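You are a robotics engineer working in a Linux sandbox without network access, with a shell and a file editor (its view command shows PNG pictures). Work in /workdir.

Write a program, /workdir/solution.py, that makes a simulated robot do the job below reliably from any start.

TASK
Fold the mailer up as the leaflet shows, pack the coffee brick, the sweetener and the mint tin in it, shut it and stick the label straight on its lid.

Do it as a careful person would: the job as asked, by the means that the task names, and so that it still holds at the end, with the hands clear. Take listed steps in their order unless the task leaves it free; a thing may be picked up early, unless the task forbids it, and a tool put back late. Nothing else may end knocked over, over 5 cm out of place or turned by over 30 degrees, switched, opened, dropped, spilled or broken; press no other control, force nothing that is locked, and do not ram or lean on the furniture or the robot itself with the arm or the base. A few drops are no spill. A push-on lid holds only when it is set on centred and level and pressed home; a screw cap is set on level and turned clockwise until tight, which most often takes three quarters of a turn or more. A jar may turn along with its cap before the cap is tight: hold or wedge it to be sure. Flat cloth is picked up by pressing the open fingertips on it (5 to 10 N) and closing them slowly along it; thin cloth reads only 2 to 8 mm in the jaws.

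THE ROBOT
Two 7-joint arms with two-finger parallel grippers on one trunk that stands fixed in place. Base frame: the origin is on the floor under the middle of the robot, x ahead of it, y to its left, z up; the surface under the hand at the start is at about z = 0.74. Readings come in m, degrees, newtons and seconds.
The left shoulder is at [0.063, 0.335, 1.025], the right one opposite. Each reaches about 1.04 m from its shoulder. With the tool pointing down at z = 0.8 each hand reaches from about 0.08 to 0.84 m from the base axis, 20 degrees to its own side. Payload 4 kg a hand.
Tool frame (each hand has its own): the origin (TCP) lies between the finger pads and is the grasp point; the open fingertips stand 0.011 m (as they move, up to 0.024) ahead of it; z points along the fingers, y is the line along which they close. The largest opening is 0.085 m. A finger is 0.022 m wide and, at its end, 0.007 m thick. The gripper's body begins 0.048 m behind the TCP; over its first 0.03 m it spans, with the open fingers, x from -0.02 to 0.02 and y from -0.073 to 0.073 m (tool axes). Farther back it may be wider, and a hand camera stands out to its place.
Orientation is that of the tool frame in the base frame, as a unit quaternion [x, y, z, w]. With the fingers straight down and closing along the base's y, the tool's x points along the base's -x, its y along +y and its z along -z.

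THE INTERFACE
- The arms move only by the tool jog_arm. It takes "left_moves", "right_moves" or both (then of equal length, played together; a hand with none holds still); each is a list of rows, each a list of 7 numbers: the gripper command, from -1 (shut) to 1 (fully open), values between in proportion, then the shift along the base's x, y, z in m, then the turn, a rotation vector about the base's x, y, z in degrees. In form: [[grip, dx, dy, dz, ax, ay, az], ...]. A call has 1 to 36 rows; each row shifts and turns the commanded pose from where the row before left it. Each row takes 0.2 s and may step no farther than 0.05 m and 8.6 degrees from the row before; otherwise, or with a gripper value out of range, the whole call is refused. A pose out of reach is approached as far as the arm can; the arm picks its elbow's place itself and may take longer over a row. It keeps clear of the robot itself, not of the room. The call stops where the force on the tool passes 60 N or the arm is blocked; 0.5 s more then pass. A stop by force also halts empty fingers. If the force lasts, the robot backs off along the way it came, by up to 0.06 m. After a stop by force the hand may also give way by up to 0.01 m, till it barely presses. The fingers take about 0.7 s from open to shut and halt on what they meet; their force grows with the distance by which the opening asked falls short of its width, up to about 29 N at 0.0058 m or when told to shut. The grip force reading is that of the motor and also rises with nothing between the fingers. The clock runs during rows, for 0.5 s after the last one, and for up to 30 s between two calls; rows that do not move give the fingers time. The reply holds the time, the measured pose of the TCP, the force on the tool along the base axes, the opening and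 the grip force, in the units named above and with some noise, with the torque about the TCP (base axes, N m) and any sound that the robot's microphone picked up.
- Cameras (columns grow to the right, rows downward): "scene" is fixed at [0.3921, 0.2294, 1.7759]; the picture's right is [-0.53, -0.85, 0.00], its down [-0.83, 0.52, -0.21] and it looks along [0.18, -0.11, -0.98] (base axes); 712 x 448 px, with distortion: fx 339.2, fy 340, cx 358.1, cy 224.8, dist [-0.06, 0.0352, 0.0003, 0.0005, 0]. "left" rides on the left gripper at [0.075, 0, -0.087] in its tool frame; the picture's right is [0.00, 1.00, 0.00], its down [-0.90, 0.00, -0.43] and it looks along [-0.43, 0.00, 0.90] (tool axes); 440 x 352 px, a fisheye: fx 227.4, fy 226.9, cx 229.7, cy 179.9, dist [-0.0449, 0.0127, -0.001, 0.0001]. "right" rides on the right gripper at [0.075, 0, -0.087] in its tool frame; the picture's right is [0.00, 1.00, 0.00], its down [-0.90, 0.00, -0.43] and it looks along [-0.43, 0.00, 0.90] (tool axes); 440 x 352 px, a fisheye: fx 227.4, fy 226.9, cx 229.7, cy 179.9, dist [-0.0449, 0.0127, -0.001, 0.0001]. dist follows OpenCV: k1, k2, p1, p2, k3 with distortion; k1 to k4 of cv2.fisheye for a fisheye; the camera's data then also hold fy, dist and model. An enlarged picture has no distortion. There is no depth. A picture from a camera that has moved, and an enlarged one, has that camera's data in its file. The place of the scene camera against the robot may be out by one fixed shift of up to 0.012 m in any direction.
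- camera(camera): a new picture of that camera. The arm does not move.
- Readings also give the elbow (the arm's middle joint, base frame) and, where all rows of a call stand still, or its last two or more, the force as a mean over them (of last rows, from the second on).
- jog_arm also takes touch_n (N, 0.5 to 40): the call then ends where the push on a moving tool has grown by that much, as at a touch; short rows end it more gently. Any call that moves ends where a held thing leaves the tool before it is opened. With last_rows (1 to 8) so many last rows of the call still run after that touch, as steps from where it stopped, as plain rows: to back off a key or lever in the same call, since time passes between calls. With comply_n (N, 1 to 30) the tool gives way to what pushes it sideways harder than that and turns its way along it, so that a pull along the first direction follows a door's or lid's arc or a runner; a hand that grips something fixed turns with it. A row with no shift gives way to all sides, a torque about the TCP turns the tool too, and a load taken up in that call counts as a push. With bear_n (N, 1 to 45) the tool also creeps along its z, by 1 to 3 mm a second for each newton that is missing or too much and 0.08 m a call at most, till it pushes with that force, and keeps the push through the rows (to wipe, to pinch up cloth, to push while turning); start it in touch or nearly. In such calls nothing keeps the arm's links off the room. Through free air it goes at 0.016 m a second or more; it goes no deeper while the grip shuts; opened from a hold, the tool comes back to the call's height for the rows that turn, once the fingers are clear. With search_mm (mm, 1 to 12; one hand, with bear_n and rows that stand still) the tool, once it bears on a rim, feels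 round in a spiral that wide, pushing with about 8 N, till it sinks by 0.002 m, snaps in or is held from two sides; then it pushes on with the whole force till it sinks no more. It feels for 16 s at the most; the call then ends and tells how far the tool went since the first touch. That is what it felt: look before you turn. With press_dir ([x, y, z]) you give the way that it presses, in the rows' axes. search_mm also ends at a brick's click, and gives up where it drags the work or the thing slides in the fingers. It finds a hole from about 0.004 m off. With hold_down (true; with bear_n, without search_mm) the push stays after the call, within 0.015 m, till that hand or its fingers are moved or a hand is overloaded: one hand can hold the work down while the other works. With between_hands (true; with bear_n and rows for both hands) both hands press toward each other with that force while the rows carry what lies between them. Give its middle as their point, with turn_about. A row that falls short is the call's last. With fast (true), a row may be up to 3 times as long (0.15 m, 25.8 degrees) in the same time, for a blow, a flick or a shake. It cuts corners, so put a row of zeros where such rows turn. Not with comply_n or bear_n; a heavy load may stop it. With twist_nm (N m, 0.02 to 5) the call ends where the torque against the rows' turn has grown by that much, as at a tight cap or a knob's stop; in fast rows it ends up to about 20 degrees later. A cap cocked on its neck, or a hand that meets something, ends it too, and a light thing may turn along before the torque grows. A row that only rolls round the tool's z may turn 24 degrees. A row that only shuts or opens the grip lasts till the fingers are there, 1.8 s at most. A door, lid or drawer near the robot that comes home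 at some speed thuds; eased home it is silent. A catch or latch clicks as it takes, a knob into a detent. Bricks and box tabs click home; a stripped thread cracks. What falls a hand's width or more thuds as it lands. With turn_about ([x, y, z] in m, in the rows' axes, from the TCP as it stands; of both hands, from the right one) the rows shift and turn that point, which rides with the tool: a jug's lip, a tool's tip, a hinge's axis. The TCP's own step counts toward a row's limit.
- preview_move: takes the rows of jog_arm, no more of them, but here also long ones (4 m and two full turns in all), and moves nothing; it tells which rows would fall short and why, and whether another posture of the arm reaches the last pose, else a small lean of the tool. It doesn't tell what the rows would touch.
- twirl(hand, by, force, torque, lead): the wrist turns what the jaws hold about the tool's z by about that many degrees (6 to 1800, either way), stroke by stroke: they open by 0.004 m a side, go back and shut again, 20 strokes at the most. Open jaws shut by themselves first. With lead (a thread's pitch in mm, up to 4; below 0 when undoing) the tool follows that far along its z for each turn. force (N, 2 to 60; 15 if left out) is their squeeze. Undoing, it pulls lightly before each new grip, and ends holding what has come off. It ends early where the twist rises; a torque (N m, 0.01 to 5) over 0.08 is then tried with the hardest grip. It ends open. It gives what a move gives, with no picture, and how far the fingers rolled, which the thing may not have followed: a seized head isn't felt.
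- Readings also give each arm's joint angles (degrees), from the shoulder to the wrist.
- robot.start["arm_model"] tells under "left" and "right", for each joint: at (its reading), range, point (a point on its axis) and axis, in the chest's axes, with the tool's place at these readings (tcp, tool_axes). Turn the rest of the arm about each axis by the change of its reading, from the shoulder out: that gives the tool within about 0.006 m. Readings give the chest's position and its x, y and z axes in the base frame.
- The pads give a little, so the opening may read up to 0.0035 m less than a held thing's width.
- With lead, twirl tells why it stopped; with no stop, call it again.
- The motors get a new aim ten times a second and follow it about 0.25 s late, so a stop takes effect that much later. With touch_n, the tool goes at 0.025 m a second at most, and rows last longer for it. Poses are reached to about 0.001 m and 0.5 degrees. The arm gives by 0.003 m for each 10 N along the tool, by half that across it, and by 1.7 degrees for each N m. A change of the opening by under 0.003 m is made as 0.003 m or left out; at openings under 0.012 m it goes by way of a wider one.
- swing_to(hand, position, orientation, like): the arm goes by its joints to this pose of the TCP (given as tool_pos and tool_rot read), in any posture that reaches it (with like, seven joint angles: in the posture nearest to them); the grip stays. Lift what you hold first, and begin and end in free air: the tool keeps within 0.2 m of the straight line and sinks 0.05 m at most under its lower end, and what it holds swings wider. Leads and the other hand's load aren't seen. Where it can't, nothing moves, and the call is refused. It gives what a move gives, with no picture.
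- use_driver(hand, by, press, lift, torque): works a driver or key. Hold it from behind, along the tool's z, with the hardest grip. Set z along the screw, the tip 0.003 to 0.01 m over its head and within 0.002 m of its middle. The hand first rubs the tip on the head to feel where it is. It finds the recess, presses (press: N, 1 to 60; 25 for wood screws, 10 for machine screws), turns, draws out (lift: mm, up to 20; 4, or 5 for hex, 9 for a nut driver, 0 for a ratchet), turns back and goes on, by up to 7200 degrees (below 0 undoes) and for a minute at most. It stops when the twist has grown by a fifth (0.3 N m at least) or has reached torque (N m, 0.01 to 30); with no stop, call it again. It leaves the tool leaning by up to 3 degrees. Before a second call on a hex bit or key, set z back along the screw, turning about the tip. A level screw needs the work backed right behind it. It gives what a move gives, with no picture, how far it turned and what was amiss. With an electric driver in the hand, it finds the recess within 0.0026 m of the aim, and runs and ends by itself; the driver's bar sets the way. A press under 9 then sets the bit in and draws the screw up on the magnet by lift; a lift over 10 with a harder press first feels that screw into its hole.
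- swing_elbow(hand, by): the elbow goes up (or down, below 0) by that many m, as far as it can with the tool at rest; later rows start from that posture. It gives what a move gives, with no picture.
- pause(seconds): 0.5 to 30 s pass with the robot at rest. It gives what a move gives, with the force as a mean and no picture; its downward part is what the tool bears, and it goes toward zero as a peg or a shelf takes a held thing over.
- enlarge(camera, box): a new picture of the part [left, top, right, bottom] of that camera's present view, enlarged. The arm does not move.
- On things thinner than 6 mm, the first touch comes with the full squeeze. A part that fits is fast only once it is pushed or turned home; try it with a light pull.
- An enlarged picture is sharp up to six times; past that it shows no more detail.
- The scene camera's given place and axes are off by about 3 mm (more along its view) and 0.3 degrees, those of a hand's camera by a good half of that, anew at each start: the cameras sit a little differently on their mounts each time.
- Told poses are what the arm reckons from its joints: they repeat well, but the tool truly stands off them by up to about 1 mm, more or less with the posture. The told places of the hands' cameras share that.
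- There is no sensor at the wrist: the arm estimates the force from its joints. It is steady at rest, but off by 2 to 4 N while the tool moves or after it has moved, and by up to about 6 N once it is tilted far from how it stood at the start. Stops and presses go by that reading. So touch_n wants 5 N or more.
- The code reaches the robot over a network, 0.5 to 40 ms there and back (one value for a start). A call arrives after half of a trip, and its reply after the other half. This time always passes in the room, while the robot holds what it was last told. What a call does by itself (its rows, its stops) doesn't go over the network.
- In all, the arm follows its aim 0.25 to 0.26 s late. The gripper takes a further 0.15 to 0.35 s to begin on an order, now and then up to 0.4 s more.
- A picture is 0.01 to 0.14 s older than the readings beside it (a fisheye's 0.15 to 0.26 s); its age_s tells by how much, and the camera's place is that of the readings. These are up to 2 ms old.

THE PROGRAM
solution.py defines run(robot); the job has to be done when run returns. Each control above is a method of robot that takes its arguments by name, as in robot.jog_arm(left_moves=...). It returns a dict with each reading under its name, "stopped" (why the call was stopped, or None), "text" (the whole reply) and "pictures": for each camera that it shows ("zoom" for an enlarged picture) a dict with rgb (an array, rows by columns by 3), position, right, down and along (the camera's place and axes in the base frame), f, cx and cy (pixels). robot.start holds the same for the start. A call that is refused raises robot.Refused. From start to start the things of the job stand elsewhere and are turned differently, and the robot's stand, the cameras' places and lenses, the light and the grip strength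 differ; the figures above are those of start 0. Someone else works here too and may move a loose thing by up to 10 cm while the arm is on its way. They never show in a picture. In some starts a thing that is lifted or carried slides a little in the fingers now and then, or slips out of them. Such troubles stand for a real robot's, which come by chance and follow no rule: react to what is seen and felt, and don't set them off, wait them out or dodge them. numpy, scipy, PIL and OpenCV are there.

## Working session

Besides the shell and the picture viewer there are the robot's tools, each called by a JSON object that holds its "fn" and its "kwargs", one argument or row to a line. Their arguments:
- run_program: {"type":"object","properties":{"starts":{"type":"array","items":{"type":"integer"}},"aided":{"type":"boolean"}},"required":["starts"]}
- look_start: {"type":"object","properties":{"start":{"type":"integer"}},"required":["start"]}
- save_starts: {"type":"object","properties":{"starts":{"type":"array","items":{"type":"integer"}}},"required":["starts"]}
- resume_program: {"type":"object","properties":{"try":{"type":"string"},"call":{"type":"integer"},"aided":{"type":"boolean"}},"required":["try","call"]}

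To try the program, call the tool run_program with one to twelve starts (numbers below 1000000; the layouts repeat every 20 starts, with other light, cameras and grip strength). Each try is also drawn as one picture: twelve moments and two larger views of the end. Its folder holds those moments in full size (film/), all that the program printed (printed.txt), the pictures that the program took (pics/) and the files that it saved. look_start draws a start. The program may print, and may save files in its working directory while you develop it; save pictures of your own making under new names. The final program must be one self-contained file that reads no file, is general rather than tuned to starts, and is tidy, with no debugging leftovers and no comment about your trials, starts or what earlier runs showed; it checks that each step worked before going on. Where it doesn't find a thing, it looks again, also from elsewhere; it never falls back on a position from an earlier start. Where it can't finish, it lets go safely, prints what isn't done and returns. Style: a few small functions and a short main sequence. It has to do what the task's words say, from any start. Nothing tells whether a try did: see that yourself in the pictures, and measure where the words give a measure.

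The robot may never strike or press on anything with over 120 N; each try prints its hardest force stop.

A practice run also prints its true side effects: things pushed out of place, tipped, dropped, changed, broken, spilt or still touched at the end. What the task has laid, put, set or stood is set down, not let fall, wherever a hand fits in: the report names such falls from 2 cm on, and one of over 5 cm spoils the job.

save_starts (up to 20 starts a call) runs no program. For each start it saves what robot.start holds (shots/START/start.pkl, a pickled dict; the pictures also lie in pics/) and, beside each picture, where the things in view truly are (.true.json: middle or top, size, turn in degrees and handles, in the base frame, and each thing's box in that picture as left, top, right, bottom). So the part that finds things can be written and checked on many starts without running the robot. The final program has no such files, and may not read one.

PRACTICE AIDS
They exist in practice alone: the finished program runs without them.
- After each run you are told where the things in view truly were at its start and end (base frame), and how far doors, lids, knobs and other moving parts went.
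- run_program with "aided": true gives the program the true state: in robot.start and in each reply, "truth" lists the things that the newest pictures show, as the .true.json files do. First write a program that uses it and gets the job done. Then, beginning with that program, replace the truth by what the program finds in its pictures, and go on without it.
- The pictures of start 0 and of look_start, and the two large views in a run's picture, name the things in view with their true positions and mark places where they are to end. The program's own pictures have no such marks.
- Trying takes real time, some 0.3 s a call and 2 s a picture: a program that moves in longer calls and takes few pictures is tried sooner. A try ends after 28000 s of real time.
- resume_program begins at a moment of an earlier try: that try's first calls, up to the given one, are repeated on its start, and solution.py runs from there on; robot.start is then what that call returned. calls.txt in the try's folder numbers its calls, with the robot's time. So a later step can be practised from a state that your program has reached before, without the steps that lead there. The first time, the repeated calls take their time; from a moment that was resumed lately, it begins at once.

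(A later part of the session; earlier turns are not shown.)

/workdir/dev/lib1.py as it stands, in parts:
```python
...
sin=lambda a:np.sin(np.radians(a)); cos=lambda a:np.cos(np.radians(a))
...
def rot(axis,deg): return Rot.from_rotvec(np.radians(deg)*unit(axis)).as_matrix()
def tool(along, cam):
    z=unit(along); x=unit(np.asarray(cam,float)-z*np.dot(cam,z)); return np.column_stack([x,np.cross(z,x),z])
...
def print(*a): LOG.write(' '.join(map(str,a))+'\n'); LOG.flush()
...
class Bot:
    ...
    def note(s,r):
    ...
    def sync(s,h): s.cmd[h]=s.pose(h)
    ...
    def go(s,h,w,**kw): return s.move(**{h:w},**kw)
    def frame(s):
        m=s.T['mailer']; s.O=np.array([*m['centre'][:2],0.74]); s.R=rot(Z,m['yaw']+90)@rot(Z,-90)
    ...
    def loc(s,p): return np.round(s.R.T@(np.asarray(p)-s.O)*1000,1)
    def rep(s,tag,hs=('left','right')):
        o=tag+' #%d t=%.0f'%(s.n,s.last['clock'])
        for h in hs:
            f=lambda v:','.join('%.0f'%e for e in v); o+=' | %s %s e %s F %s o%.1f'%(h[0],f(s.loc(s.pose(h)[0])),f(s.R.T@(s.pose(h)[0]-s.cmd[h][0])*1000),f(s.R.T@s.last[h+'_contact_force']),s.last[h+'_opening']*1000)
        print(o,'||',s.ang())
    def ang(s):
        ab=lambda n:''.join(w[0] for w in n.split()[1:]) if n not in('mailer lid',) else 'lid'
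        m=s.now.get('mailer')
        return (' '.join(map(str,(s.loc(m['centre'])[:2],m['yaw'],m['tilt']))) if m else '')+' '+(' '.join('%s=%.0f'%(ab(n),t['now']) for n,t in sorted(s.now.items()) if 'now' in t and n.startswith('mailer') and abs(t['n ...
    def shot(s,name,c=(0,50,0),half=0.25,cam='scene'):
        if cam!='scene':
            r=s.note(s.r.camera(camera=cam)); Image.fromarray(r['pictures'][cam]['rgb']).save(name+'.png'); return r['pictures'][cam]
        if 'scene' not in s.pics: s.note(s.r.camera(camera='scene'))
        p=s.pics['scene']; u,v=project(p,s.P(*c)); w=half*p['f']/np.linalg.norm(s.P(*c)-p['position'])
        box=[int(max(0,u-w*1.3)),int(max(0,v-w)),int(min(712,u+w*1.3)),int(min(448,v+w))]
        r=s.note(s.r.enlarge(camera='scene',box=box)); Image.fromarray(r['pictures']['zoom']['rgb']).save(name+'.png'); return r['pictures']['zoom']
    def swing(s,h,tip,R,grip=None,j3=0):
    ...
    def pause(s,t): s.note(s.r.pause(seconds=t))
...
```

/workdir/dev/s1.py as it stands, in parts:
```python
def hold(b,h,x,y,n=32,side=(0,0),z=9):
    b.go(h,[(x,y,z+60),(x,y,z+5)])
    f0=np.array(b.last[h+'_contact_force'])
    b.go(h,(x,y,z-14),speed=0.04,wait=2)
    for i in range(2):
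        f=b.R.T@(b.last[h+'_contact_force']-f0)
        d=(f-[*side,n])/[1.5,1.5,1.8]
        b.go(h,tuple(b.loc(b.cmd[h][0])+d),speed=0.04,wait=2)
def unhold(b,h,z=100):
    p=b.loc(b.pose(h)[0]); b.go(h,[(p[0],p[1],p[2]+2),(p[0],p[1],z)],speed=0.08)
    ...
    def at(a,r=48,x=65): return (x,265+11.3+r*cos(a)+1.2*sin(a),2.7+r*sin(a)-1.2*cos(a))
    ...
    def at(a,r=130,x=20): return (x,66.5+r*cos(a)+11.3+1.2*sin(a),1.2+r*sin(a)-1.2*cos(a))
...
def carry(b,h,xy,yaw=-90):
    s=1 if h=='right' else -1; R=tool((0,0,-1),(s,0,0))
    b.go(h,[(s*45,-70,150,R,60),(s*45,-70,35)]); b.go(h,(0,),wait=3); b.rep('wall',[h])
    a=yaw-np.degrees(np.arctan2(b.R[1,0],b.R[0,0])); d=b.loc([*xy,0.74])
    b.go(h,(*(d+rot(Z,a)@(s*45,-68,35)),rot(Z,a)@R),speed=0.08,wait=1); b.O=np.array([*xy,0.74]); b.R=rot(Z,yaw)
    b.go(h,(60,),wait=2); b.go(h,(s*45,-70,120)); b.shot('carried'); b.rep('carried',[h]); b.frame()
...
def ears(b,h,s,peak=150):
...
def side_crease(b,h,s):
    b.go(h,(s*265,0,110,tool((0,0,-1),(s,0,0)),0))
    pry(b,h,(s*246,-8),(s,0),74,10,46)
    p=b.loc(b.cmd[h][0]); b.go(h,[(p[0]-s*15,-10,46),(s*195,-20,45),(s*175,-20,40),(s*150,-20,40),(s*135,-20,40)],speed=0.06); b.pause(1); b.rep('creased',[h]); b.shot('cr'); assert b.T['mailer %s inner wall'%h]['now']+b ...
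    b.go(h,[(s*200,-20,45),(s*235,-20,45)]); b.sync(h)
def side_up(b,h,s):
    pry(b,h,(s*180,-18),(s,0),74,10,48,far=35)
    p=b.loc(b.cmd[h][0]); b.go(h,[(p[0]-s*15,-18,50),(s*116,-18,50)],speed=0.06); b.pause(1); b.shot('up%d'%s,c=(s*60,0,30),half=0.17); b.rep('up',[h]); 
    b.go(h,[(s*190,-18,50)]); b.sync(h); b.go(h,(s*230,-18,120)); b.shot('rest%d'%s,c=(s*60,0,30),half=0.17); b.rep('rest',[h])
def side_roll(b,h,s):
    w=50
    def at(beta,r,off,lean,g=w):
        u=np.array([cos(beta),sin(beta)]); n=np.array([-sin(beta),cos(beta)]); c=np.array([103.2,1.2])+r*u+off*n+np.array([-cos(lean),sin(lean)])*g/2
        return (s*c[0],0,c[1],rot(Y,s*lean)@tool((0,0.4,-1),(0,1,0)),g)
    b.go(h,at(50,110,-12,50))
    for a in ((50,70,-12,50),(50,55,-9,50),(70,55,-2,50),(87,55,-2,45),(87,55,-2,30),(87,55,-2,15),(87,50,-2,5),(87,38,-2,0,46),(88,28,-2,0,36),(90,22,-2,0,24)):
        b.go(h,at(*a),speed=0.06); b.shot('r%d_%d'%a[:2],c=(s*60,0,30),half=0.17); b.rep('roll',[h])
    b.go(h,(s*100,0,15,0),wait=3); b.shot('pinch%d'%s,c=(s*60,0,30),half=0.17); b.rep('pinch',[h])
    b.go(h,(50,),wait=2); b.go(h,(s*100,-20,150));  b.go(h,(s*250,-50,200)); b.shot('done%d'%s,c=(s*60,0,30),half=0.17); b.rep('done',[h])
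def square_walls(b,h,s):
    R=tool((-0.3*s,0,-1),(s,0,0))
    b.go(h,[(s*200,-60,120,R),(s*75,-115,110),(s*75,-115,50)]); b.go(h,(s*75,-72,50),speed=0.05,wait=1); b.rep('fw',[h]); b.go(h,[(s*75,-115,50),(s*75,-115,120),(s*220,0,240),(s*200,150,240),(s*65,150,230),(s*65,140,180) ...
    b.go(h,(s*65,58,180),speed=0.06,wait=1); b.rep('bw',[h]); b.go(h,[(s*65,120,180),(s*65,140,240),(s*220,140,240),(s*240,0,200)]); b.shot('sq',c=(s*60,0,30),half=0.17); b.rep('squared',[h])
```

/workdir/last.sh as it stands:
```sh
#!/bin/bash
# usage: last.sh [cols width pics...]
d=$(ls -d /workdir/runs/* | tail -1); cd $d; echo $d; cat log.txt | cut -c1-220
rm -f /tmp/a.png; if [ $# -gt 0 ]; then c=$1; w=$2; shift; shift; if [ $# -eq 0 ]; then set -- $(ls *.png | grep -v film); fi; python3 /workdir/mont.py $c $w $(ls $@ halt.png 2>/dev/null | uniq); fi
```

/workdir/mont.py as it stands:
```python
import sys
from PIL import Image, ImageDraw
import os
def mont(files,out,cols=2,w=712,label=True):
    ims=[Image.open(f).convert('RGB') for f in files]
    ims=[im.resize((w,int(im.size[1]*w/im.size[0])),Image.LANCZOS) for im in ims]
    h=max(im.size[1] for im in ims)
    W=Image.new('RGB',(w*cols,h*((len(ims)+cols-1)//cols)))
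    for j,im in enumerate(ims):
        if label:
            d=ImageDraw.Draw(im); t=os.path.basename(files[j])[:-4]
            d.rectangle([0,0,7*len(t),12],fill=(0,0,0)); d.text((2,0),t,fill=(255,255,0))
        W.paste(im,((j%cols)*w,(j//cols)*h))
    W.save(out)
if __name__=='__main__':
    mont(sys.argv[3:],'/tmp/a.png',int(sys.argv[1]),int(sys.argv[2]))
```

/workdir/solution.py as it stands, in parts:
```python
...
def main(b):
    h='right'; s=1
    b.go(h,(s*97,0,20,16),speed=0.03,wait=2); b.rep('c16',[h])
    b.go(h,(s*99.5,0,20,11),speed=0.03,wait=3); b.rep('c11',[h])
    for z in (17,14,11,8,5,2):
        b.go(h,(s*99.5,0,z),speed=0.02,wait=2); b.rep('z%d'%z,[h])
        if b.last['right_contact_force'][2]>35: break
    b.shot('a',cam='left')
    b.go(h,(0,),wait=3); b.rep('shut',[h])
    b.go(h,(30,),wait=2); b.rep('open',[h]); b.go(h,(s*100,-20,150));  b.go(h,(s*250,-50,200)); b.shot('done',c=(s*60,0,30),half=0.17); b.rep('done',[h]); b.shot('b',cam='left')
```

```bash
cd /workdir; cat > dev/e4.py <<'EOF'
def main(b):
    h='right'; s=1
    b.go(h,(s*97,0,20,16),speed=0.03,wait=2); b.rep('c16',[h])
    b.go(h,(s*99.8,0,20,0),speed=0.03,wait=3); b.rep('c0',[h])
    for z in (12,8,4,1,-2,-5,-8):
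        b.go(h,(s*99.8,0,z),speed=0.02,wait=2); b.rep('z%d'%z,[h])
        if b.last['right_contact_force'][2]>48: break
    b.shot('a',cam='left')
    b.go(h,(s*99.8,0,14),speed=0.03); b.rep('up',[h])
    b.go(h,(30,),wait=2); b.rep('open',[h]); b.go(h,(s*100,-20,150));  b.go(h,(s*250,-50,200)); b.shot('done',c=(s*60,0,30),half=0.17); b.rep('done',[h]); b.shot('b',cam='left')
EOF
cat dev/lib1.py dev/s1.py dev/e4.py > solution.py; cp runs/040_start2/a.png /tmp/a40.png
```

```text
(no output)
```

{"fn": "resume_program", "kwargs": {
  "try": "039_start2",
  "call": 152,
  "aided": true
}}

```text
start 2: the program ran to its end; ended at 333 s after 18 calls; force stops 0; side effects: parcel is still touched; picture: runs/041_start2/film.png
truly, at the start (base frame, m): mailer middle [0.445, -0.063, 0.741], turned -80.0 degrees; coffee brick middle [0.381, 0.233, 0.751], turned -73.0 degrees; mailer inside top [0.449, -0.063, 0.743], turned -80.0 degrees; sweetener middle [0.478, 0.256, 0.75], turned 18.0 degrees; mint tin middle [0.58, 0.189, 0.75], turned -108.0 degrees; label middle [0.611, -0.319, 0.815], turned -100.0 degrees; mailer right outer wall middle [0.469, -0.199, 0.741], turned to 0.0 degrees (shut 90.0, open 0.0); mailer right wall top middle [0.476, -0.236, 0.741], turned to 0.0 degrees (shut 90.0, open 0.0); mailer right back ear middle [0.566, -0.174, 0.741], turned to 0.0 degrees (shut 90.0, open 0.0); mailer right inner wall middle [0.483, -0.273, 0.741], turned to 0.0 degrees (shut 90.0, open 0.0); mailer right front ear middle [0.37, -0.209, 0.741], turned to -0.0 degrees (shut 90.0, open 0.0); label feeder middle [0.646, -0.325, 0.777], turned -100.0 degrees; mailer left back ear middle [0.52, 0.082, 0.741], turned to 0.0 degrees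 (shut 90.0, open 0.0); mailer left inner wall middle [0.407, 0.146, 0.741], turned to 0.0 degrees (shut 90.0, open 0.0); mailer back wall middle [0.544, -0.045, 0.741], turned to -0.0 degrees (shut 90.0, open 0.0); mailer left lid wing middle [0.622, 0.089, 0.741], turned to 0.0 degrees (shut 90.0, open 0.0)
truly, at the end (base frame, m): mailer middle [0.437, -0.008, 0.741], turned -90.0 degrees; coffee brick middle [0.385, 0.282, 0.751], turned -79.0 degrees; mailer inside top [0.441, -0.008, 0.743], turned -90.0 degrees; sweetener middle [0.48, 0.268, 0.75], turned 8.0 degrees; mint tin middle [0.58, 0.189, 0.75], turned -108.0 degrees; label middle [0.611, -0.319, 0.815], turned -100.0 degrees; mailer back wall middle [0.503, -0.008, 0.776], turned to 91.0 degrees (shut 90.0, open 0.0); mailer front wall middle [0.371, -0.008, 0.776], turned to 91.1 degrees (shut 90.0, open 0.0); mailer left outer wall middle [0.437, 0.13, 0.742], turned to 0.6 degrees (shut 90.0, open 0.0); mailer left front ear middle [0.357, 0.119, 0.775], turned to -26.3 degrees (shut 90.0, open 0.0); mailer left back ear middle [0.521, 0.116, 0.775], turned to -36.7 degrees (shut 90.0, open 0.0); mailer left wall top middle [0.437, 0.168, 0.742], turned to -0.2 degrees (shut 90.0, open 0.0); mailer lid middle [0.5, -0.008, 0.875], turned to 1.1 degrees (shut 90.0, open 0.0); mailer left lid wing middle [0.499, 0.11, 0.876], turned to 0.1 degrees (shut 90.0, open 0.0); mailer right inner wall middle [0.437, -0.105, 0.778], turned to 99.0 degrees (shut 90.0, open 0.0); mailer right outer wall middle [0.437, -0.112, 0.776], turned to 89.7 degrees (shut 90.0, open 0.0)
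truly, parts that move: mailer right outer wall turns from 90 (shut) to 0 (open) degrees: 0 at the start, 0 to 90.4 on the way, 89.7 at the end; mailer right wall top turns from 90 (shut) to 0 (open) degrees: 0 at the start, 0 to 81.4 on the way, 80.3 at the end; mailer right back ear turns from 90 (shut) to 0 (open) degrees: 0 at the start, 0 to 90.1 on the way, 89.6 at the end; mailer right inner wall turns from 90 (shut) to 0 (open) degrees: 0 at the start, 0 to 133.4 on the way, 99 at the end; mailer right front ear turns from 90 (shut) to 0 (open) degrees: -0 at the start, -0 to 90.1 on the way, 89.6 at the end; mailer left back ear turns from 90 (shut) to 0 (open) degrees: 0 at the start, -36.8 to 0 on the way, -36.7 at the end; mailer left inner wall turns from 90 (shut) to 0 (open) degrees: 0 at the start, 0 to 0 on the way, 0 at the end; mailer back wall turns from 90 (shut) to 0 (open) degrees: -0 at the start, -0 to 91 on the way, 91 at the end
```

```bash
cd /workdir; ./last.sh 3 480 a.png b.png done.png
```

```text
/workdir/runs/041_start2
   STOP stopped in row 3 (right hand): the held thing left the tool; the commanded pose is now the
c16 #2 t=314 | r 97,0,21 e -0,0,1 F 2,-1,3 o18.0 || [ 1. -0.] -90.0 0 bw=91 fw=91 lbe=-37 lfe=-26 rbe=90 rfe=90 riw=127 row=90 rwt=43
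c0 #3 t=316 | r 100,-0,20 e 0,-0,0 F 2,-1,3 o9.2 || [-0. -1.] -90.0 0 bw=91 fw=91 lbe=-37 lfe=-26 rbe=90 rfe=90 riw=122 row=90 rwt=57
z12 #4 t=318 | r 100,-0,20 e 0,-0,8 F 5,-3,21 o9.2 || [-0. -1.] -90.0 0 bw=91 fw=91 lbe=-37 lfe=-26 rbe=90 rfe=90 riw=120 row=90 rwt=59
z8 #5 t=319 | r 100,-0,19 e 0,-0,11 F 6,-5,27 o9.2 || [-0. -1.] -90.0 0 bw=91 fw=91 lbe=-37 lfe=-26 rbe=90 rfe=90 riw=119 row=90 rwt=60
z4 #6 t=320 | r 100,1,16 e 0,1,12 F 7,-5,28 o9.2 || [-0. -1.] -90.0 0 bw=91 fw=91 lbe=-37 lfe=-26 rbe=90 rfe=90 riw=119 row=90 rwt=61
z1 #7 t=321 | r 100,1,14 e 0,1,13 F 6,-6,31 o9.2 || [-0. -1.] -90.0 0 bw=91 fw=91 lbe=-37 lfe=-26 rbe=90 rfe=90 riw=119 row=90 rwt=61
z-2 #8 t=322 | r 100,1,13 e 0,1,15 F 8,-7,36 o9.6 || [-0. -1.] -90.0 0 bw=91 fw=91 lbe=-37 lfe=-26 rbe=90 rfe=90 riw=115 row=90 rwt=65
z-5 #9 t=323 | r 100,1,12 e -0,1,17 F 8,-9,40 o9.6 || [-0. -1.] -90.0 0 bw=91 fw=91 lbe=-37 lfe=-26 rbe=90 rfe=90 riw=111 row=90 rwt=69
z-8 #10 t=324 | r 99,1,11 e -1,1,19 F 7,-10,45 o9.6 || [-0. -1.] -90.0 0 bw=91 fw=91 lbe=-37 lfe=-26 rbe=90 rfe=90 riw=110 row=90 rwt=70
   TEXT heard: click, click
up #12 t=327 | r 100,-0,14 e -0,-0,-0 F 1,0,1 o9.6 || [-0. -2.] -90.0 1 bw=91 fw=91 lbe=-37 lfe=-26 riw=99 row=90 rwt=81
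open #13 t=329 | r 99,-1,14 e -1,-1,-0 F 0,0,0 o30.4 || [-0. -1.] -90.0 0 bw=91 fw=91 lbe=-37 lfe=-26 riw=99 row=90 rwt=80
done #17 t=332 | r 248,-51,199 e -2,-1,-1 F 1,0,1 o30.4 || [-0. -1.] -90.0 0 bw=91 fw=91 lbe=-37 lfe=-26 riw=99 row=90
```

View /tmp/a.png

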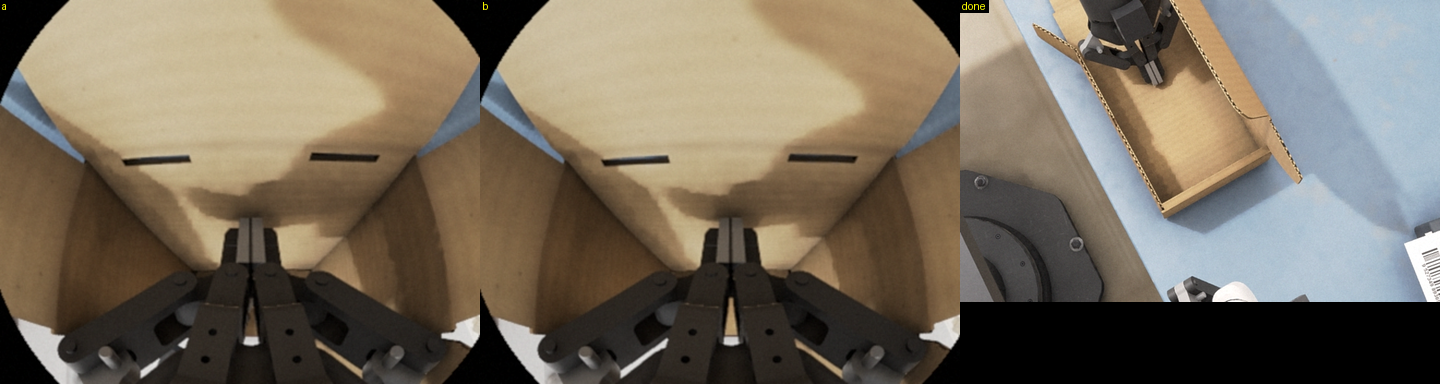

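```bash
cd /workdir; cat > dev/e4.py <<'EOF'
def main(b):
    h='right'; s=1
    b.go(h,(s*97,0,20,16),speed=0.03,wait=2)
    b.go(h,(s*99.5,0,20,11),speed=0.03,wait=3); b.rep('c11',[h])
    b.go(h,(s*99.5,0,5),speed=0.02,wait=2); b.rep('z5',[h])
    b.go(h,(0,),wait=3); b.rep('shut',[h])
    for z in (2,-1,-4,-7,-9):
        b.go(h,(s*99.8,0,z),speed=0.02,wait=2); b.rep('z%d'%z,[h]); r=b.note(b.r.pause(seconds=3)); b.rep('   wait',[h]); print([l for l in r['text'].split('\n') if 'heard' in l], b.last['right_wrist_torque'])
        if b.last['right_contact_force'][2]>50: break
    for z in (-4,2,8,12): b.go(h,(s*99.8,0,z),speed=0.03); b.rep('up',[h])
    b.go(h,(30,),wait=2); b.rep('open',[h]); b.go(h,(s*100,-20,150)); 
    b.go(h,(s*99,-5,100,0),wait=2)
    for z in (76,70,65,60,56):
        b.go(h,(s*99,-5,z),speed=0.03,wait=1); b.rep('top',[h])
    b.go(h,[(s*99,-5,100),(s*250,-50,200)]); b.shot('done',c=(s*60,0,30),half=0.17); b.rep('done',[h])
EOF
cat dev/lib1.py dev/s1.py dev/e4.py > solution.py
```

```text
(no output)
```

{"fn": "resume_program", "kwargs": {
  "try": "039_start2",
  "call": 152,
  "aided": true
}}

```text
start 2: the program ran to its end; ended at 358 s after 30 calls; force stops 0; side effects: parcel is still touched; picture: runs/042_start2/film.png
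truly, at the start (base frame, m): mailer middle [0.445, -0.063, 0.741], turned -80.0 degrees; coffee brick middle [0.381, 0.233, 0.751], turned -73.0 degrees; mailer inside top [0.449, -0.063, 0.743], turned -80.0 degrees; sweetener middle [0.478, 0.256, 0.75], turned 18.0 degrees; mint tin middle [0.58, 0.189, 0.75], turned -108.0 degrees; label middle [0.611, -0.319, 0.815], turned -100.0 degrees; mailer right outer wall middle [0.469, -0.199, 0.741], turned to 0.0 degrees (shut 90.0, open 0.0); mailer right wall top middle [0.476, -0.236, 0.741], turned to 0.0 degrees (shut 90.0, open 0.0); mailer right back ear middle [0.566, -0.174, 0.741], turned to 0.0 degrees (shut 90.0, open 0.0); mailer right inner wall middle [0.483, -0.273, 0.741], turned to 0.0 degrees (shut 90.0, open 0.0); mailer right front ear middle [0.37, -0.209, 0.741], turned to -0.0 degrees (shut 90.0, open 0.0); label feeder middle [0.646, -0.325, 0.777], turned -100.0 degrees; mailer left back ear middle [0.52, 0.082, 0.741], turned to 0.0 degrees (shut 90.0, open 0.0); mailer left inner wall middle [0.407, 0.146, 0.741], turned to 0.0 degrees (shut 90.0, open 0.0); mailer back wall middle [0.544, -0.045, 0.741], turned to -0.0 degrees (shut 90.0, open 0.0); mailer left lid wing middle [0.622, 0.089, 0.741], turned to 0.0 degrees (shut 90.0, open 0.0)
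truly, at the end (base frame, m): mailer middle [0.437, -0.008, 0.741], turned -89.0 degrees; coffee brick middle [0.385, 0.283, 0.751], turned -79.0 degrees; mailer inside top [0.441, -0.008, 0.743], turned -89.0 degrees; sweetener middle [0.479, 0.269, 0.75], turned 7.0 degrees; mint tin middle [0.58, 0.189, 0.75], turned -108.0 degrees; label middle [0.611, -0.319, 0.815], turned -100.0 degrees; mailer back wall middle [0.503, -0.008, 0.776], turned to 90.9 degrees (shut 90.0, open 0.0); mailer front wall middle [0.371, -0.009, 0.776], turned to 91.0 degrees (shut 90.0, open 0.0); mailer left outer wall middle [0.436, 0.13, 0.742], turned to 0.1 degrees (shut 90.0, open 0.0); mailer left front ear middle [0.357, 0.118, 0.775], turned to -26.3 degrees (shut 90.0, open 0.0); mailer left back ear middle [0.52, 0.116, 0.775], turned to -36.7 degrees (shut 90.0, open 0.0); mailer left wall top middle [0.435, 0.167, 0.742], turned to -0.2 degrees (shut 90.0, open 0.0); mailer lid middle [0.501, -0.008, 0.875], turned to 0.5 degrees (shut 90.0, open 0.0); mailer left lid wing middle [0.5, 0.11, 0.876], turned to 0.1 degrees (shut 90.0, open 0.0); mailer right inner wall middle [0.438, -0.105, 0.776], turned to 86.5 degrees (shut 90.0, open 0.0); mailer right outer wall middle [0.438, -0.112, 0.776], turned to 89.6 degrees (shut 90.0, open 0.0)
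truly, parts that move: mailer right outer wall turns from 90 (shut) to 0 (open) degrees: 0 at the start, 0 to 90.4 on the way, 89.6 at the end; mailer right wall top turns from 90 (shut) to 0 (open) degrees: 0 at the start, 0 to 94.1 on the way, 94.1 at the end; mailer right back ear turns from 90 (shut) to 0 (open) degrees: 0 at the start, 0 to 90.1 on the way, 90 at the end; mailer right inner wall turns from 90 (shut) to 0 (open) degrees: 0 at the start, 0 to 133.4 on the way, 86.5 at the end; mailer right front ear turns from 90 (shut) to 0 (open) degrees: -0 at the start, -0 to 90.1 on the way, 90 at the end; mailer left back ear turns from 90 (shut) to 0 (open) degrees: 0 at the start, -36.8 to 0 on the way, -36.7 at the end; mailer left inner wall turns from 90 (shut) to 0 (open) degrees: 0 at the start, 0 to 0 on the way, 0 at the end; mailer back wall turns from 90 (shut) to 0 (open) degrees: -0 at the start, -0 to 90.9 on the way, 90.9 at the end
```

```bash
cd /workdir; ./last.sh | sed 's/bw=91 fw=91 lbe=-37 lfe=-26//'
```

```text
/workdir/runs/042_start2
   STOP stopped in row 3 (right hand): the held thing left the tool; the commanded pose is now the
c11 #3 t=316 | r 99,0,20 e -0,1,0 F -0,-0,1 o12.8 || [ 1. -0.] -90.0 0  rbe=90 rfe=90 riw=124 row=90 rwt=51
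z5 #4 t=318 | r 99,1,13 e -1,1,8 F 2,-3,22 o12.4 || [ 1. -0.] -90.0 0  rbe=90 rfe=90 riw=121 row=90 rwt=56
shut #5 t=320 | r 101,0,13 e 1,0,8 F 4,-3,22 o9.6 || [ 1. -0.] -90.0 0  rbe=90 rfe=90 riw=121 row=90 rwt=59
z2 #6 t=321 | r 101,1,12 e 1,1,10 F 4,-5,28 o9.6 || [ 1. -0.] -90.0 0  rbe=90 rfe=90 riw=120 row=90 rwt=60
   wait #7 t=324 | r 100,1,12 e 0,1,10 F 6,-4,28 o9.6 || [ 1. -1.] -89.0 0  rbe=90 rfe=90 riw=118 row=90 rwt=62
[] [-0.38, 0.4, 0.03]
z-1 #8 t=325 | r 100,1,12 e 0,1,13 F 8,-5,37 o9.6 || [ 1. -1.] -89.0 0  rbe=90 rfe=90 riw=117 row=90 rwt=63
   wait #9 t=329 | r 100,2,12 e 0,2,13 F 7,-3,33 o9.6 || [0. 0.] -89.0 0  rbe=90 rfe=90 riw=112 row=90 rwt=68
[] [-0.32, 0.76, -0.1]
z-4 #10 t=330 | r 100,2,11 e 0,2,15 F 6,-3,40 o9.6 || [0. 0.] -89.0 0  rbe=90 rfe=90 riw=108 row=90 rwt=72
   wait #11 t=333 | r 100,2,10 e -0,2,14 F 7,-2,38 o9.6 || [0. 0.] -89.0 0  rbe=90 rfe=90 riw=100 row=90 rwt=81
['heard: click, click'] [-0.31, 1.71, 0.11]
z-7 #12 t=334 | r 100,2,10 e -0,2,17 F 6,-7,40 o9.6 || [0. 0.] -89.0 0  rbe=90 rfe=90 riw=99 row=90 rwt=82
   wait #13 t=338 | r 99,1,9 e -1,1,16 F 5,-6,42 o9.6 || [-1. -1.] -89.0 0  rbe=90 rfe=90 riw=92 row=90 rwt=88
[] [-0.46, 0.29, -0.15]
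z-9 #14 t=339 | r 99,1,9 e -1,1,18 F 9,-5,48 o9.6 || [-1. -1.] -89.0 0  rbe=90 rfe=90 riw=92 row=90 rwt=88
   wait #15 t=343 | r 98,1,9 e -2,1,18 F 6,-4,46 o9.6 || [-1. -1.] -89.0 0  rbe=90 rfe=90 riw=90 row=90 rwt=90
[] [-0.37, 2.18, 0.12]
up #16 t=343 | r 98,1,9 e -1,1,13 F 4,-2,34 o9.6 || [-1. -1.] -89.0 0  rbe=90 rfe=90 riw=90 row=90 rwt=90
up #17 t=344 | r 98,1,9 e -1,1,7 F 2,-0,19 o9.6 || [-1. -1.] -89.0 0  rbe=90 rfe=90 riw=90 row=90 rwt=90
up #18 t=345 | r 99,0,9 e -1,0,1 F -0,1,4 o9.6 || [-1. -1.] -89.0 0  rbe=90 rfe=90 riw=90 row=90 rwt=90
up #19 t=346 | r 99,-0,10 e -1,-0,-2 F 1,-1,-1 o9.6 || [-1. -1.] -89.0 1  rbe=90 rfe=90 riw=90 row=90 rwt=90
open #20 t=347 | r 99,-0,12 e -1,-0,-0 F 1,0,-1 o30.4 || [-0. -1.] -89.0 0  rbe=90 rfe=90 riw=90 row=90 rwt=89
top #23 t=352 | r 98,-4,77 e -1,1,1 F 0,-1,3 o0.0 || [-0. -1.] -89.0 0 bw=91 fw=91 lfe=-26 rbe=90 rfe=90 riw=90 row=90 rwt=89
top #24 t=353 | r 97,-4,76 e -2,1,6 F 1,-4,16 o0.0 || [-0. -1.] -89.0 0 bw=91 fw=91 lfe=-26 rbe=90 rfe=90 riw=90 row=90 rwt=89
top #25 t=354 | r 97,-4,76 e -2,1,11 F 3,-7,30 o0.0 || [-0. -1.] -89.0 0 bw=91 fw=91 lfe=-26 rbe=90 rfe=90 riw=90 row=90 rwt=90
top #26 t=355 | r 97,-4,76 e -2,1,16 F 3,-10,41 o0.0 || [-0. -1.] -89.0 0 bw=91 fw=91 lfe=-26 rbe=90 rfe=90 riw=86 row=90 rwt=94
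top #27 t=356 | r 97,-4,75 e -2,1,19 F 5,-12,52 o0.0 || [-0. -1.] -89.0 0 bw=91 fw=91 lfe=-26 rbe=90 rfe=90 riw=86 row=90 rwt=94
done #30 t=358 | r 248,-50,200 e -1,0,-0 F 1,-1,1 o0.0 || [-0. -1.] -89.0 0  riw=86 row=90
```

```bash
cd /workdir; python3 - <<'EOF'
s=open('dev/s1.py').read()
i=s.index("    b.go(h,at(50,110,-12,50))"); j=s.index("def square_walls")
s=s[:i]+'''    b.go(h,at(50,110,-12,50))
    b.go(h,[at(*a) for a in ((50,70,-12,50),(50,55,-9,50),(70,55,-2,50),(87,55,-2,45),(87,55,-2,30),(87,55,-2,15),(87,50,-2,5),(87,38,-2,0,46),(88,28,-2,0,36),(90,22,-2,0,24))],speed=0.06); b.rep('roll',[h])
    b.go(h,(s*97,0,20,16),speed=0.03,wait=2)
    b.go(h,(s*99.5,0,20,11),speed=0.03,wait=3); b.rep('c11',[h])
    b.go(h,(s*99.5,0,5),speed=0.02,wait=2); b.go(h,(0,),wait=3); b.rep('shut',[h])
    for i in range(2): b.go(h,(),wait=25,bear_n=44,press_dir=[0,0,-1]); b.rep('bear',[h])
    b.go(h,(s*100,0,25,30),speed=0.03,wait=2); b.sync(h); b.rep('open',[h]); b.go(h,(s*100,-20,150));  b.go(h,(s*250,-50,200)); b.shot('done%d'%s,c=(s*60,0,30),half=0.17); b.rep('done',[h])
'''+s[j:]
open('dev/s1.py','w').write(s)
EOF
cat > dev/e4.py <<'EOF'
def main(b):
    unhold(b,'left',150); b.sync('left'); b.go('left',(-250,-40,200)); b.frame()
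    b.swing('right',(45,-70,150),tool((0,0,-1),(1,0,0)),60)
    carry(b,'right',(0.44,-0.10))
    b.go('right',(25,-5,120,tool((-0.6,0,-1),(1,0,0)),0)); hold(b,'right',25,0)
    b.swing('left',(-220,-30,130),tool((0.45,-0.2,-1),(-1,0,0)),0)
    ears(b,'left',-1,162)
    square_walls(b,'left',-1)
    side_crease(b,'left',-1)
    side_up(b,'left',-1)
    side_roll(b,'left',-1)
    unhold(b,'right',150); b.sync('right'); b.go('right',(250,-40,200)); b.shot('end',c=(0,0,30),half=0.2); b.rep('end')
    r=b.r.enlarge(camera='scene',box=[400,40,600,240]); Image.fromarray(r['pictures']['zoom']['rgb']).save('leaf.png')
EOF
cat dev/lib1.py dev/s1.py dev/e4.py > solution.py; ls *.png /tmp/*.png | head -50
```

```text
/tmp/a40.png
/tmp/b.png
/tmp/m0.png
/tmp/m12.png
/tmp/m18.png
/tmp/m6.pngls: cannot access '*.png': No such file or directory
```

{"fn": "resume_program", "kwargs": {
  "try": "042_start2",
  "call": 182,
  "aided": true
}}

```text
start 2: the program ran to its end; ended at 503 s after 71 calls; force stops 0; side effects: none; picture: runs/043_start2/film.png
truly, at the start (base frame, m): mailer middle [0.445, -0.063, 0.741], turned -80.0 degrees; coffee brick middle [0.381, 0.233, 0.751], turned -73.0 degrees; mailer inside top [0.449, -0.063, 0.743], turned -80.0 degrees; sweetener middle [0.478, 0.256, 0.75], turned 18.0 degrees; mint tin middle [0.58, 0.189, 0.75], turned -108.0 degrees; label middle [0.611, -0.319, 0.815], turned -100.0 degrees; mailer right outer wall middle [0.469, -0.199, 0.741], turned to 0.0 degrees (shut 90.0, open 0.0); mailer right wall top middle [0.476, -0.236, 0.741], turned to 0.0 degrees (shut 90.0, open 0.0); mailer right back ear middle [0.566, -0.174, 0.741], turned to 0.0 degrees (shut 90.0, open 0.0); mailer right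 inner wall middle [0.483, -0.273, 0.741], turned to 0.0 degrees (shut 90.0, open 0.0); mailer right front ear middle [0.37, -0.209, 0.741], turned to -0.0 degrees (shut 90.0, open 0.0); label feeder middle [0.646, -0.325, 0.777], turned -100.0 degrees; mailer left back ear middle [0.52, 0.082, 0.741], turned to 0.0 degrees (shut 90.0, open 0.0); mailer left inner wall middle [0.407, 0.146, 0.741], turned to 0.0 degrees (shut 90.0, open 0.0); mailer back wall middle [0.544, -0.045, 0.741], turned to -0.0 degrees (shut 90.0, open 0.0); mailer left lid wing middle [0.622, 0.089, 0.741], turned to 0.0 degrees (shut 90.0, open 0.0)
truly, at the end (base frame, m): mailer middle [0.448, -0.105, 0.741], turned -85.0 degrees; coffee brick middle [0.384, 0.284, 0.751], turned -80.0 degrees; mailer inside top [0.452, -0.105, 0.743], turned -85.0 degrees; sweetener middle [0.479, 0.269, 0.75], turned 7.0 degrees; mint tin middle [0.58, 0.189, 0.75], turned -108.0 degrees; label middle [0.611, -0.319, 0.815], turned -100.0 degrees; mailer left lid wing middle [0.505, 0.018, 0.877], turned to -1.3 degrees (shut 90.0, open 0.0); mailer right lid wing middle [0.525, -0.217, 0.877], turned to -0.4 degrees (shut 90.0, open 0.0); mailer right wall top middle [0.457, -0.205, 0.81], turned to 91.2 degrees (shut 90.0, open 0.0); mailer left wall top middle [0.439, -0.006, 0.811], turned to 86.7 degrees (shut 90.0, open 0.0); mailer right front ear middle [0.421, -0.208, 0.774], turned to 89.6 degrees (shut 90.0, open 0.0); mailer left front ear middle [0.403, -0.009, 0.774], turned to 89.6 degrees (shut 90.0, open 0.0); mailer left outer wall middle [0.439, -0.002, 0.776], turned to 89.6 degrees (shut 90.0, open 0.0); mailer right outer wall middle [0.457, -0.209, 0.776], turned to 89.6 degrees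 (shut 90.0, open 0.0); mailer left inner wall middle [0.44, -0.009, 0.777], turned to 92.7 degrees (shut 90.0, open 0.0); mailer right inner wall middle [0.456, -0.201, 0.776], turned to 88.2 degrees (shut 90.0, open 0.0)
truly, parts that move: mailer right outer wall turns from 90 (shut) to 0 (open) degrees: 0 at the start, 0 to 90.4 on the way, 89.6 at the end; mailer right wall top turns from 90 (shut) to 0 (open) degrees: 0 at the start, 0 to 94.1 on the way, 91.2 at the end; mailer right back ear turns from 90 (shut) to 0 (open) degrees: 0 at the start, 0 to 90.1 on the way, 89.6 at the end; mailer right inner wall turns from 90 (shut) to 0 (open) degrees: 0 at the start, 0 to 133.4 on the way, 88.2 at the end; mailer right front ear turns from 90 (shut) to 0 (open) degrees: -0 at the start, -0 to 90.1 on the way, 89.6 at the end; mailer left back ear turns from 90 (shut) to 0 (open) degrees: 0 at the start, -36.8 to 158.5 on the way, 89.6 at the end; mailer left inner wall turns from 90 (shut) to 0 (open) degrees: 0 at the start, 0 to 138 on the way, 92.7 at the end; mailer back wall turns from 90 (shut) to 0 (open) degrees: -0 at the start, -0 to 91.1 on the way, 90.6 at the end
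```

```bash
cd /workdir; ./last.sh 2 700 end.png leaf.png
```

```text
/workdir/runs/043_start2
   swing right [43.3, 23.5, 1.8, 103.2, -1.0, 53.4, -133.0]
wall #6 t=376 | r 45,-70,35 e 0,0,0 F 0,1,-0 o2.8 || [-0.9 -4. ] -92.0 0 bw=91 fw=90 lfe=-26 rbe=90 rfe=90 riw=87 row=90 rwt=93
carried #11 t=382 | r 45,-70,120 e 0,0,-0 F 0,-1,-0 o60.0 || [-1. -2.] -90.0 0 bw=91 fw=90 lfe=-26 rbe=90 rfe=90 riw=87 row=90 rwt=93 tf=24
   swing left [-3.4, 29.6, -19.1, 107.9, -21.5, 50.7, -91.4]
ear90 #19 t=396 | l -115,-19,14 e -0,-0,0 F -0,1,0 o0.0 || [0. 0.] -90.0 0 bw=91 fw=90 lfe=86 rbe=90 rfe=90 riw=87 row=90 rwt=93
ear #21 t=400 | l -57,-40,15 e -0,1,1 F -2,6,2 o0.0 || [0. 0.] -90.0 0 bw=91 fw=86 lfe=168 rbe=90 rfe=90 riw=87 row=90 rwt=93
rest #23 t=404 | l -190,-11,111 e 0,-1,1 F 2,2,1 o0.0 || [0. 0.] -90.0 0 bw=91 fw=88 rbe=90 rfe=90 riw=87 row=90 rwt=93
ear90 #25 t=409 | l -115,18,14 e -0,-1,0 F -1,1,0 o0.0 || [0. 0.] -90.0 0 fw=88 lbe=86 lfe=93 rbe=90 rfe=90 riw=87 row=90 rwt=92
ear #27 t=413 | l -56,40,14 e 1,-1,0 F -2,-2,0 o0.0 || [0. 0.] -90.0 0 bw=86 fw=88 lbe=158 lfe=122 rbe=90 rfe=90 riw=88 row=90 rwt=92
rest #29 t=417 | l -190,10,110 e -0,-0,0 F 1,2,-0 o0.0 || [0. 0.] -90.0 0 bw=88 fw=88 rbe=90 rfe=90 riw=88 row=90 rwt=92
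fw #31 t=421 | l -75,-77,51 e -0,-5,1 F -1,-6,4 o0.0 || [0. 2.] -91.0 0 bw=88 fw=91 lbe=88 lfe=93 rbe=90 rfe=90 riw=88 row=90 rwt=92
bw #33 t=430 | l -64,59,180 e 1,1,-0 F 1,3,0 o0.0 || [0. 2.] -91.0 0 bw=91 fw=91 lid=10 rbe=90 rfe=90 riw=88 row=90 rwt=91 tf=28
squared #35 t=434 | l -239,0,200 e 1,0,-0 F 1,1,1 o0.0 || [0. 2.] -91.0 0 bw=91 fw=91 lbe=88 lfe=93 rbe=90 rfe=90 riw=88 row=90 rwt=91
pried #40 t=444 | l -241,-8,45 e 0,0,0 F -6,1,2 o0.0 || [1. 1.] -91.0 0 bw=91 fw=91 liw=25 lwt=16 rbe=90 rfe=90 riw=88 row=90 rwt=91
creased #42 t=449 | l -131,-20,40 e 4,-0,-0 F -0,1,1 o0.0 || [1. 1.] -90.0 0 fw=91 lbe=88 lfe=93 liw=138 low=3 lwt=10 rbe=90 rfe=90 riw=88 row=90
pried #48 t=459 | l -173,-17,47 e 0,0,0 F -7,2,3 o0.0 || [1. 1.] -90.0 0 bw=91 fw=91 liw=78 low=38 lwt=4 rbe=90 rfe=90 riw=88 row=90 rwt=91
up #51 t=462 | l -114,-19,51 e 2,-1,1 F -7,-1,3 o0.0 || [1. 1.] -90.0 0 fw=91 lbe=91 lfe=93 liw=75 low=90 lwt=3 rbe=90 rfe=90 riw=88 row=90
rest #54 t=465 | l -230,-18,120 e -0,0,0 F 1,-0,-0 o0.0 || [1. 1.] -90.0 0 bw=91 fw=91 liw=75 lwt=3 rbe=90 rfe=90 riw=88 row=90 rwt=91
roll #56 t=473 | l -91,1,29 e 2,1,6 F -1,-1,9 o25.6 || [1. 1.] -90.0 0 fw=91 lbe=90 lfe=90 liw=136 low=90 lwt=22 rbe=90 rfe=90 riw=88 row=90
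c11 #58 t=476 | l -98,1,23 e 2,1,3 F 1,0,1 o12.4 || [1. 1.] -90.0 0 fw=91 lbe=90 lfe=90 liw=124 low=90 lwt=52 rbe=90 rfe=90 riw=88 row=90
   STOP stopped in row 6 (left hand): the held thing left the tool; the commanded pose is now the 
shut #61 t=481 | l -99,0,12 e 1,0,7 F 0,-4,14 o9.6 || [ 2. -0.] -90.0 0 fw=91 lbe=90 lfe=90 liw=121 low=90 lwt=59 rbe=90 rfe=90 riw=88 row=90
bear #62 t=487 | l -98,1,10 e 0,0,0 F -7,-11,42 o9.6 || [ 2. -0.] -91.0 0 fw=91 lbe=90 lfe=90 liw=104 low=90 lwt=76 rbe=90 rfe=90 riw=88 row=90
   TEXT heard: click, click
bear #63 t=493 | l -98,2,8 e 0,0,0 F -6,-11,41 o9.6 || [3. 1.] -91.0 0 fw=91 lbe=90 lfe=90 liw=93 low=90 lwt=87 rbe=90 rfe=90 riw=88 row=90
open #64 t=494 | l -98,2,9 e 0,0,0 F 4,3,9 o30.4 || [2. 1.] -90.0 0 fw=91 lbe=90 lfe=90 liw=93 low=90 lwt=88 rbe=90 rfe=90 riw=88 row=90
done #67 t=497 | l -254,-54,192 e -4,-4,-8 F -1,2,-2 o30.4 || [1. 1.] -90.0 0 bw=91 fw=91 liw=93 low=90 rbe=90 rfe=90 riw=88 row=90 rwt=91
end #70 t=503 | l -254,-53,192 e -4,-3,-8 F -1,2,-2 o30.4 | r 250,-40,200 e -0,0,-0 F -0,1,1 o0.0 || [ 6. 10.] -85.0 0 lfe=90 liw=93 low=90 lwt=87 rfe=90 riw=88 row=90 rwt=91
```

View /tmp/a.png

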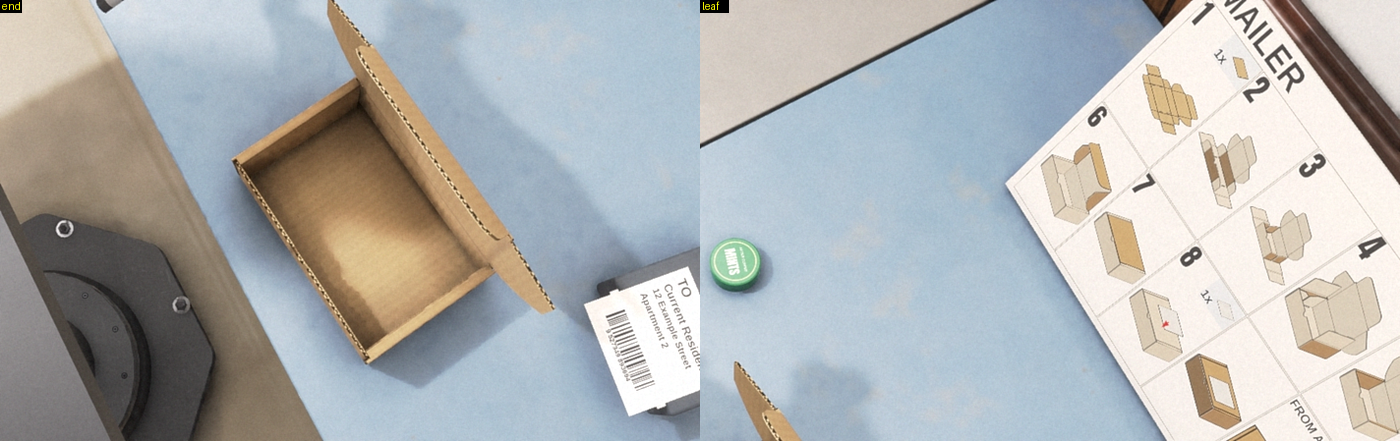

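```bash
cd /workdir; cat > dev/s2.py <<'EOF'
LEAN=tool((0,0.4,-1),(0,1,0))
def pick(b,h,name,R0,w):
    t=b.T[name]; p=b.loc(t['centre']); a=t['yaw']-b.T['mailer']['yaw']-90 if 'tin' not in name else 0
    a=(a+90)%180-90; R=rot(Z,a)@R0
    b.go(h,(p[0],p[1],150,R,80)); b.go(h,(p[0],p[1],7),speed=0.12); f0=b.last[h+'_contact_force'][2]; b.go(h,(0,),wait=3); b.rep('grip '+name,[h])
    b.go(h,(p[0],p[1],120),wait=3); b.rep('lifted',[h])
def put(b,h,R,x,y,w,slide=None):
    b.go(h,[(x,y-15,130,R),(x,y,80)]); b.go(h,(x,y,10),speed=0.08); b.rep('down',[h])
    if slide is not None: b.go(h,(slide,y,10),speed=0.05); x=slide
    b.go(h,(x,y,9),speed=0.03); b.go(h,(w+5,),wait=2); b.rep('put',[h]); b.go(h,[(x,y,80),(x,y-20,140)]); 
def pack(b):
    h='left'
    b.swing(h,(-300,-30,170),LEAN,80)
    pick(b,h,'coffee brick',LEAN,48); put(b,h,LEAN,-33,0,48)
    pick(b,h,'sweetener',LEAN,46); put(b,h,LEAN,28,0,46,-2)
    R=tool((0,0,-1),(-1,0,0)); pick(b,h,'mint tin',R,51); put(b,h,R,55,-4,51)
    b.go(h,(-250,-50,200)); b.shot('packed',c=(0,0,30),half=0.17); b.rep('packed'); b.frame()
def wall_hold(b,h,s):
    b.go(h,(s*103,-25,150,rot(Y,s*15)@LEAN,0)); hold(b,h,s*103,-20,z=77,n=30)
def wing(b,h,s,peak=165):
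    def at(a,r=48,z=138):
        az=np.interp(a,[0,60,160],[0,10,60]); o=np.interp(a,[0,60,160],[8,6,4])
        return (s*(92.5+r*cos(a)-o*sin(a)*-1),66.5-r*sin(a)+o*cos(a),z,tool((-s*cos(az),sin(az),-0.75),Z))
    b.go(h,[(s*230,60,190,at(0)[3],0),(s*190,100,165),(s*143,95,138)])
    for A in ((0,20),(45,),(70,),(90,),(120,),(145,),(peak,)):
        b.go(h,[at(a) for a in A],speed=0.08); b.rep('wing%d'%A[-1],[h])
    b.shot('wing%d'%s,c=(0,0,100),half=0.2)
    b.go(h,[at(a) for a in (140,115,90,75)]+[(s*200,-20,190)],speed=0.1); b.shot('wrest%d'%s,c=(0,0,100),half=0.2); b.rep('rest',[h])
EOF
cat > dev/e4.py <<'EOF'
def main(b):
    b.note(b.r.camera(camera='scene')); b.frame()
    pack(b)
    wall_hold(b,'left',-1)
    b.swing('right',(230,0,200),tool((-1,0,-0.75),Z),0)
    wing(b,'right',1)
EOF
python3 - <<'EOF'
s=open('/workdir/dev/lib1.py').read()
s=s.replace("        m=s.now.get('mailer')\n","        m=s.now.get('mailer')\n        if getattr(s,'only',None): return (' '.join(map(str,(s.loc(m['centre'])[:2],m['yaw'],m['tilt']))) if m else '')+' '+' '.join('%s=%.0f'%(ab(n),t['now']) for n,t in sorted(s.now.items()) if 'now' in t and ab(n) in s.only)\n")
open('/workdir/dev/lib1.py','w').write(s)
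EOF
sed -i "s/^def main(b):/def main(b):\n    b.only=('lid','tf','llw','rlw','fw')/" dev/e4.py
cat dev/lib1.py dev/s1.py dev/s2.py dev/e4.py > solution.py; tail -2 runs/043_start2/calls.txt
```

```text
252 502.8 s enlarge
253 503.3 s enlarge
```

{"fn": "resume_program", "kwargs": {
  "try": "043_start2",
  "call": 252,
  "aided": true
}}

```text
start 2: the program ran to its end; ended at 595 s after 46 calls; force stops 0; side effects: parcel right dust is still touched; parcel left side is still touched; parcel left roll is still touched; picture: runs/044_start2/film.png
truly, at the start (base frame, m): mailer middle [0.445, -0.063, 0.741], turned -80.0 degrees; coffee brick middle [0.381, 0.233, 0.751], turned -73.0 degrees; mailer inside top [0.449, -0.063, 0.743], turned -80.0 degrees; sweetener middle [0.478, 0.256, 0.75], turned 18.0 degrees; mint tin middle [0.58, 0.189, 0.75], turned -108.0 degrees; label middle [0.611, -0.319, 0.815], turned -100.0 degrees; mailer right outer wall middle [0.469, -0.199, 0.741], turned to 0.0 degrees (shut 90.0, open 0.0); mailer right wall top middle [0.476, -0.236, 0.741], turned to 0.0 degrees (shut 90.0, open 0.0); mailer right back ear middle [0.566, -0.174, 0.741], turned to 0.0 degrees (shut 90.0, open 0.0); mailer right inner wall middle [0.483, -0.273, 0.741], turned to 0.0 degrees (shut 90.0, open 0.0); mailer right front ear middle [0.37, -0.209, 0.741], turned to -0.0 degrees (shut 90.0, open 0.0); label feeder middle [0.646, -0.325, 0.777], turned -100.0 degrees; mailer left back ear middle [0.52, 0.082, 0.741], turned to 0.0 degrees (shut 90.0, open 0.0); mailer left inner wall middle [0.407, 0.146, 0.741], turned to 0.0 degrees (shut 90.0, open 0.0); mailer back wall middle [0.544, -0.045, 0.741], turned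 to -0.0 degrees (shut 90.0, open 0.0); mailer left lid wing middle [0.622, 0.089, 0.741], turned to 0.0 degrees (shut 90.0, open 0.0)
truly, at the end (base frame, m): mailer middle [0.43, -0.218, 0.745], turned -111.0 degrees; coffee brick middle [0.461, -0.156, 0.755], turned -22.0 degrees; mailer inside top [0.434, -0.22, 0.746], turned -111.0 degrees; sweetener middle [0.435, -0.216, 0.756], turned -21.0 degrees; mint tin middle [0.453, -0.163, 0.778], turned -110.0 degrees; label middle [0.611, -0.319, 0.815], turned -100.0 degrees; mailer right lid wing middle [0.431, -0.31, 0.88], turned to 95.7 degrees (shut 90.0, open 0.0); mailer left wall top middle [0.467, -0.124, 0.811], turned to 86.5 degrees (shut 90.0, open 0.0); mailer left front ear middle [0.433, -0.111, 0.774], turned to 90.0 degrees (shut 90.0, open 0.0); mailer left outer wall middle [0.468, -0.121, 0.776], turned to 90.3 degrees (shut 90.0, open 0.0); mailer left inner wall middle [0.465, -0.128, 0.777], turned to 92.9 degrees (shut 90.0, open 0.0); mailer right wall top middle [0.394, -0.31, 0.817], turned to 90.9 degrees (shut 90.0, open 0.0); mailer left back ear middle [0.5, -0.138, 0.774], turned to 90.0 degrees (shut 90.0, open 0.0); mailer left lid wing middle [0.53, -0.126, 0.876], turned to 0.8 degrees (shut 90.0, open 0.0); mailer right outer wall middle [0.393, -0.314, 0.783], turned to 89.6 degrees (shut 90.0, open 0.0); mailer right inner wall middle [0.395, -0.307, 0.783], turned to 88.5 degrees (shut 90.0, open 0.0)
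truly, parts that move: mailer right outer wall turns from 90 (shut) to 0 (open) degrees: 0 at the start, 0 to 89.6 on the way, 89.6 at the end; mailer right wall top turns from 90 (shut) to 0 (open) degrees: 0 at the start, 0 to 92.9 on the way, 90.9 at the end; mailer right back ear turns from 90 (shut) to 0 (open) degrees: 0 at the start, 0 to 0 on the way, 0 at the end; mailer right inner wall turns from 90 (shut) to 0 (open) degrees: 0 at the start, 0 to 88.5 on the way, 88.5 at the end; mailer right front ear turns from 90 (shut) to 0 (open) degrees: -0 at the start, -0 to -0 on the way, -0 at the end; mailer left back ear turns from 90 (shut) to 0 (open) degrees: 0 at the start, -36.7 to 158.5 on the way, 90 at the end; mailer left inner wall turns from 90 (shut) to 0 (open) degrees: 0 at the start, 0 to 138 on the way, 92.9 at the end; mailer back wall turns from 90 (shut) to 0 (open) degrees: -0 at the start, -0 to 91.1 on the way, 89.5 at the end
```

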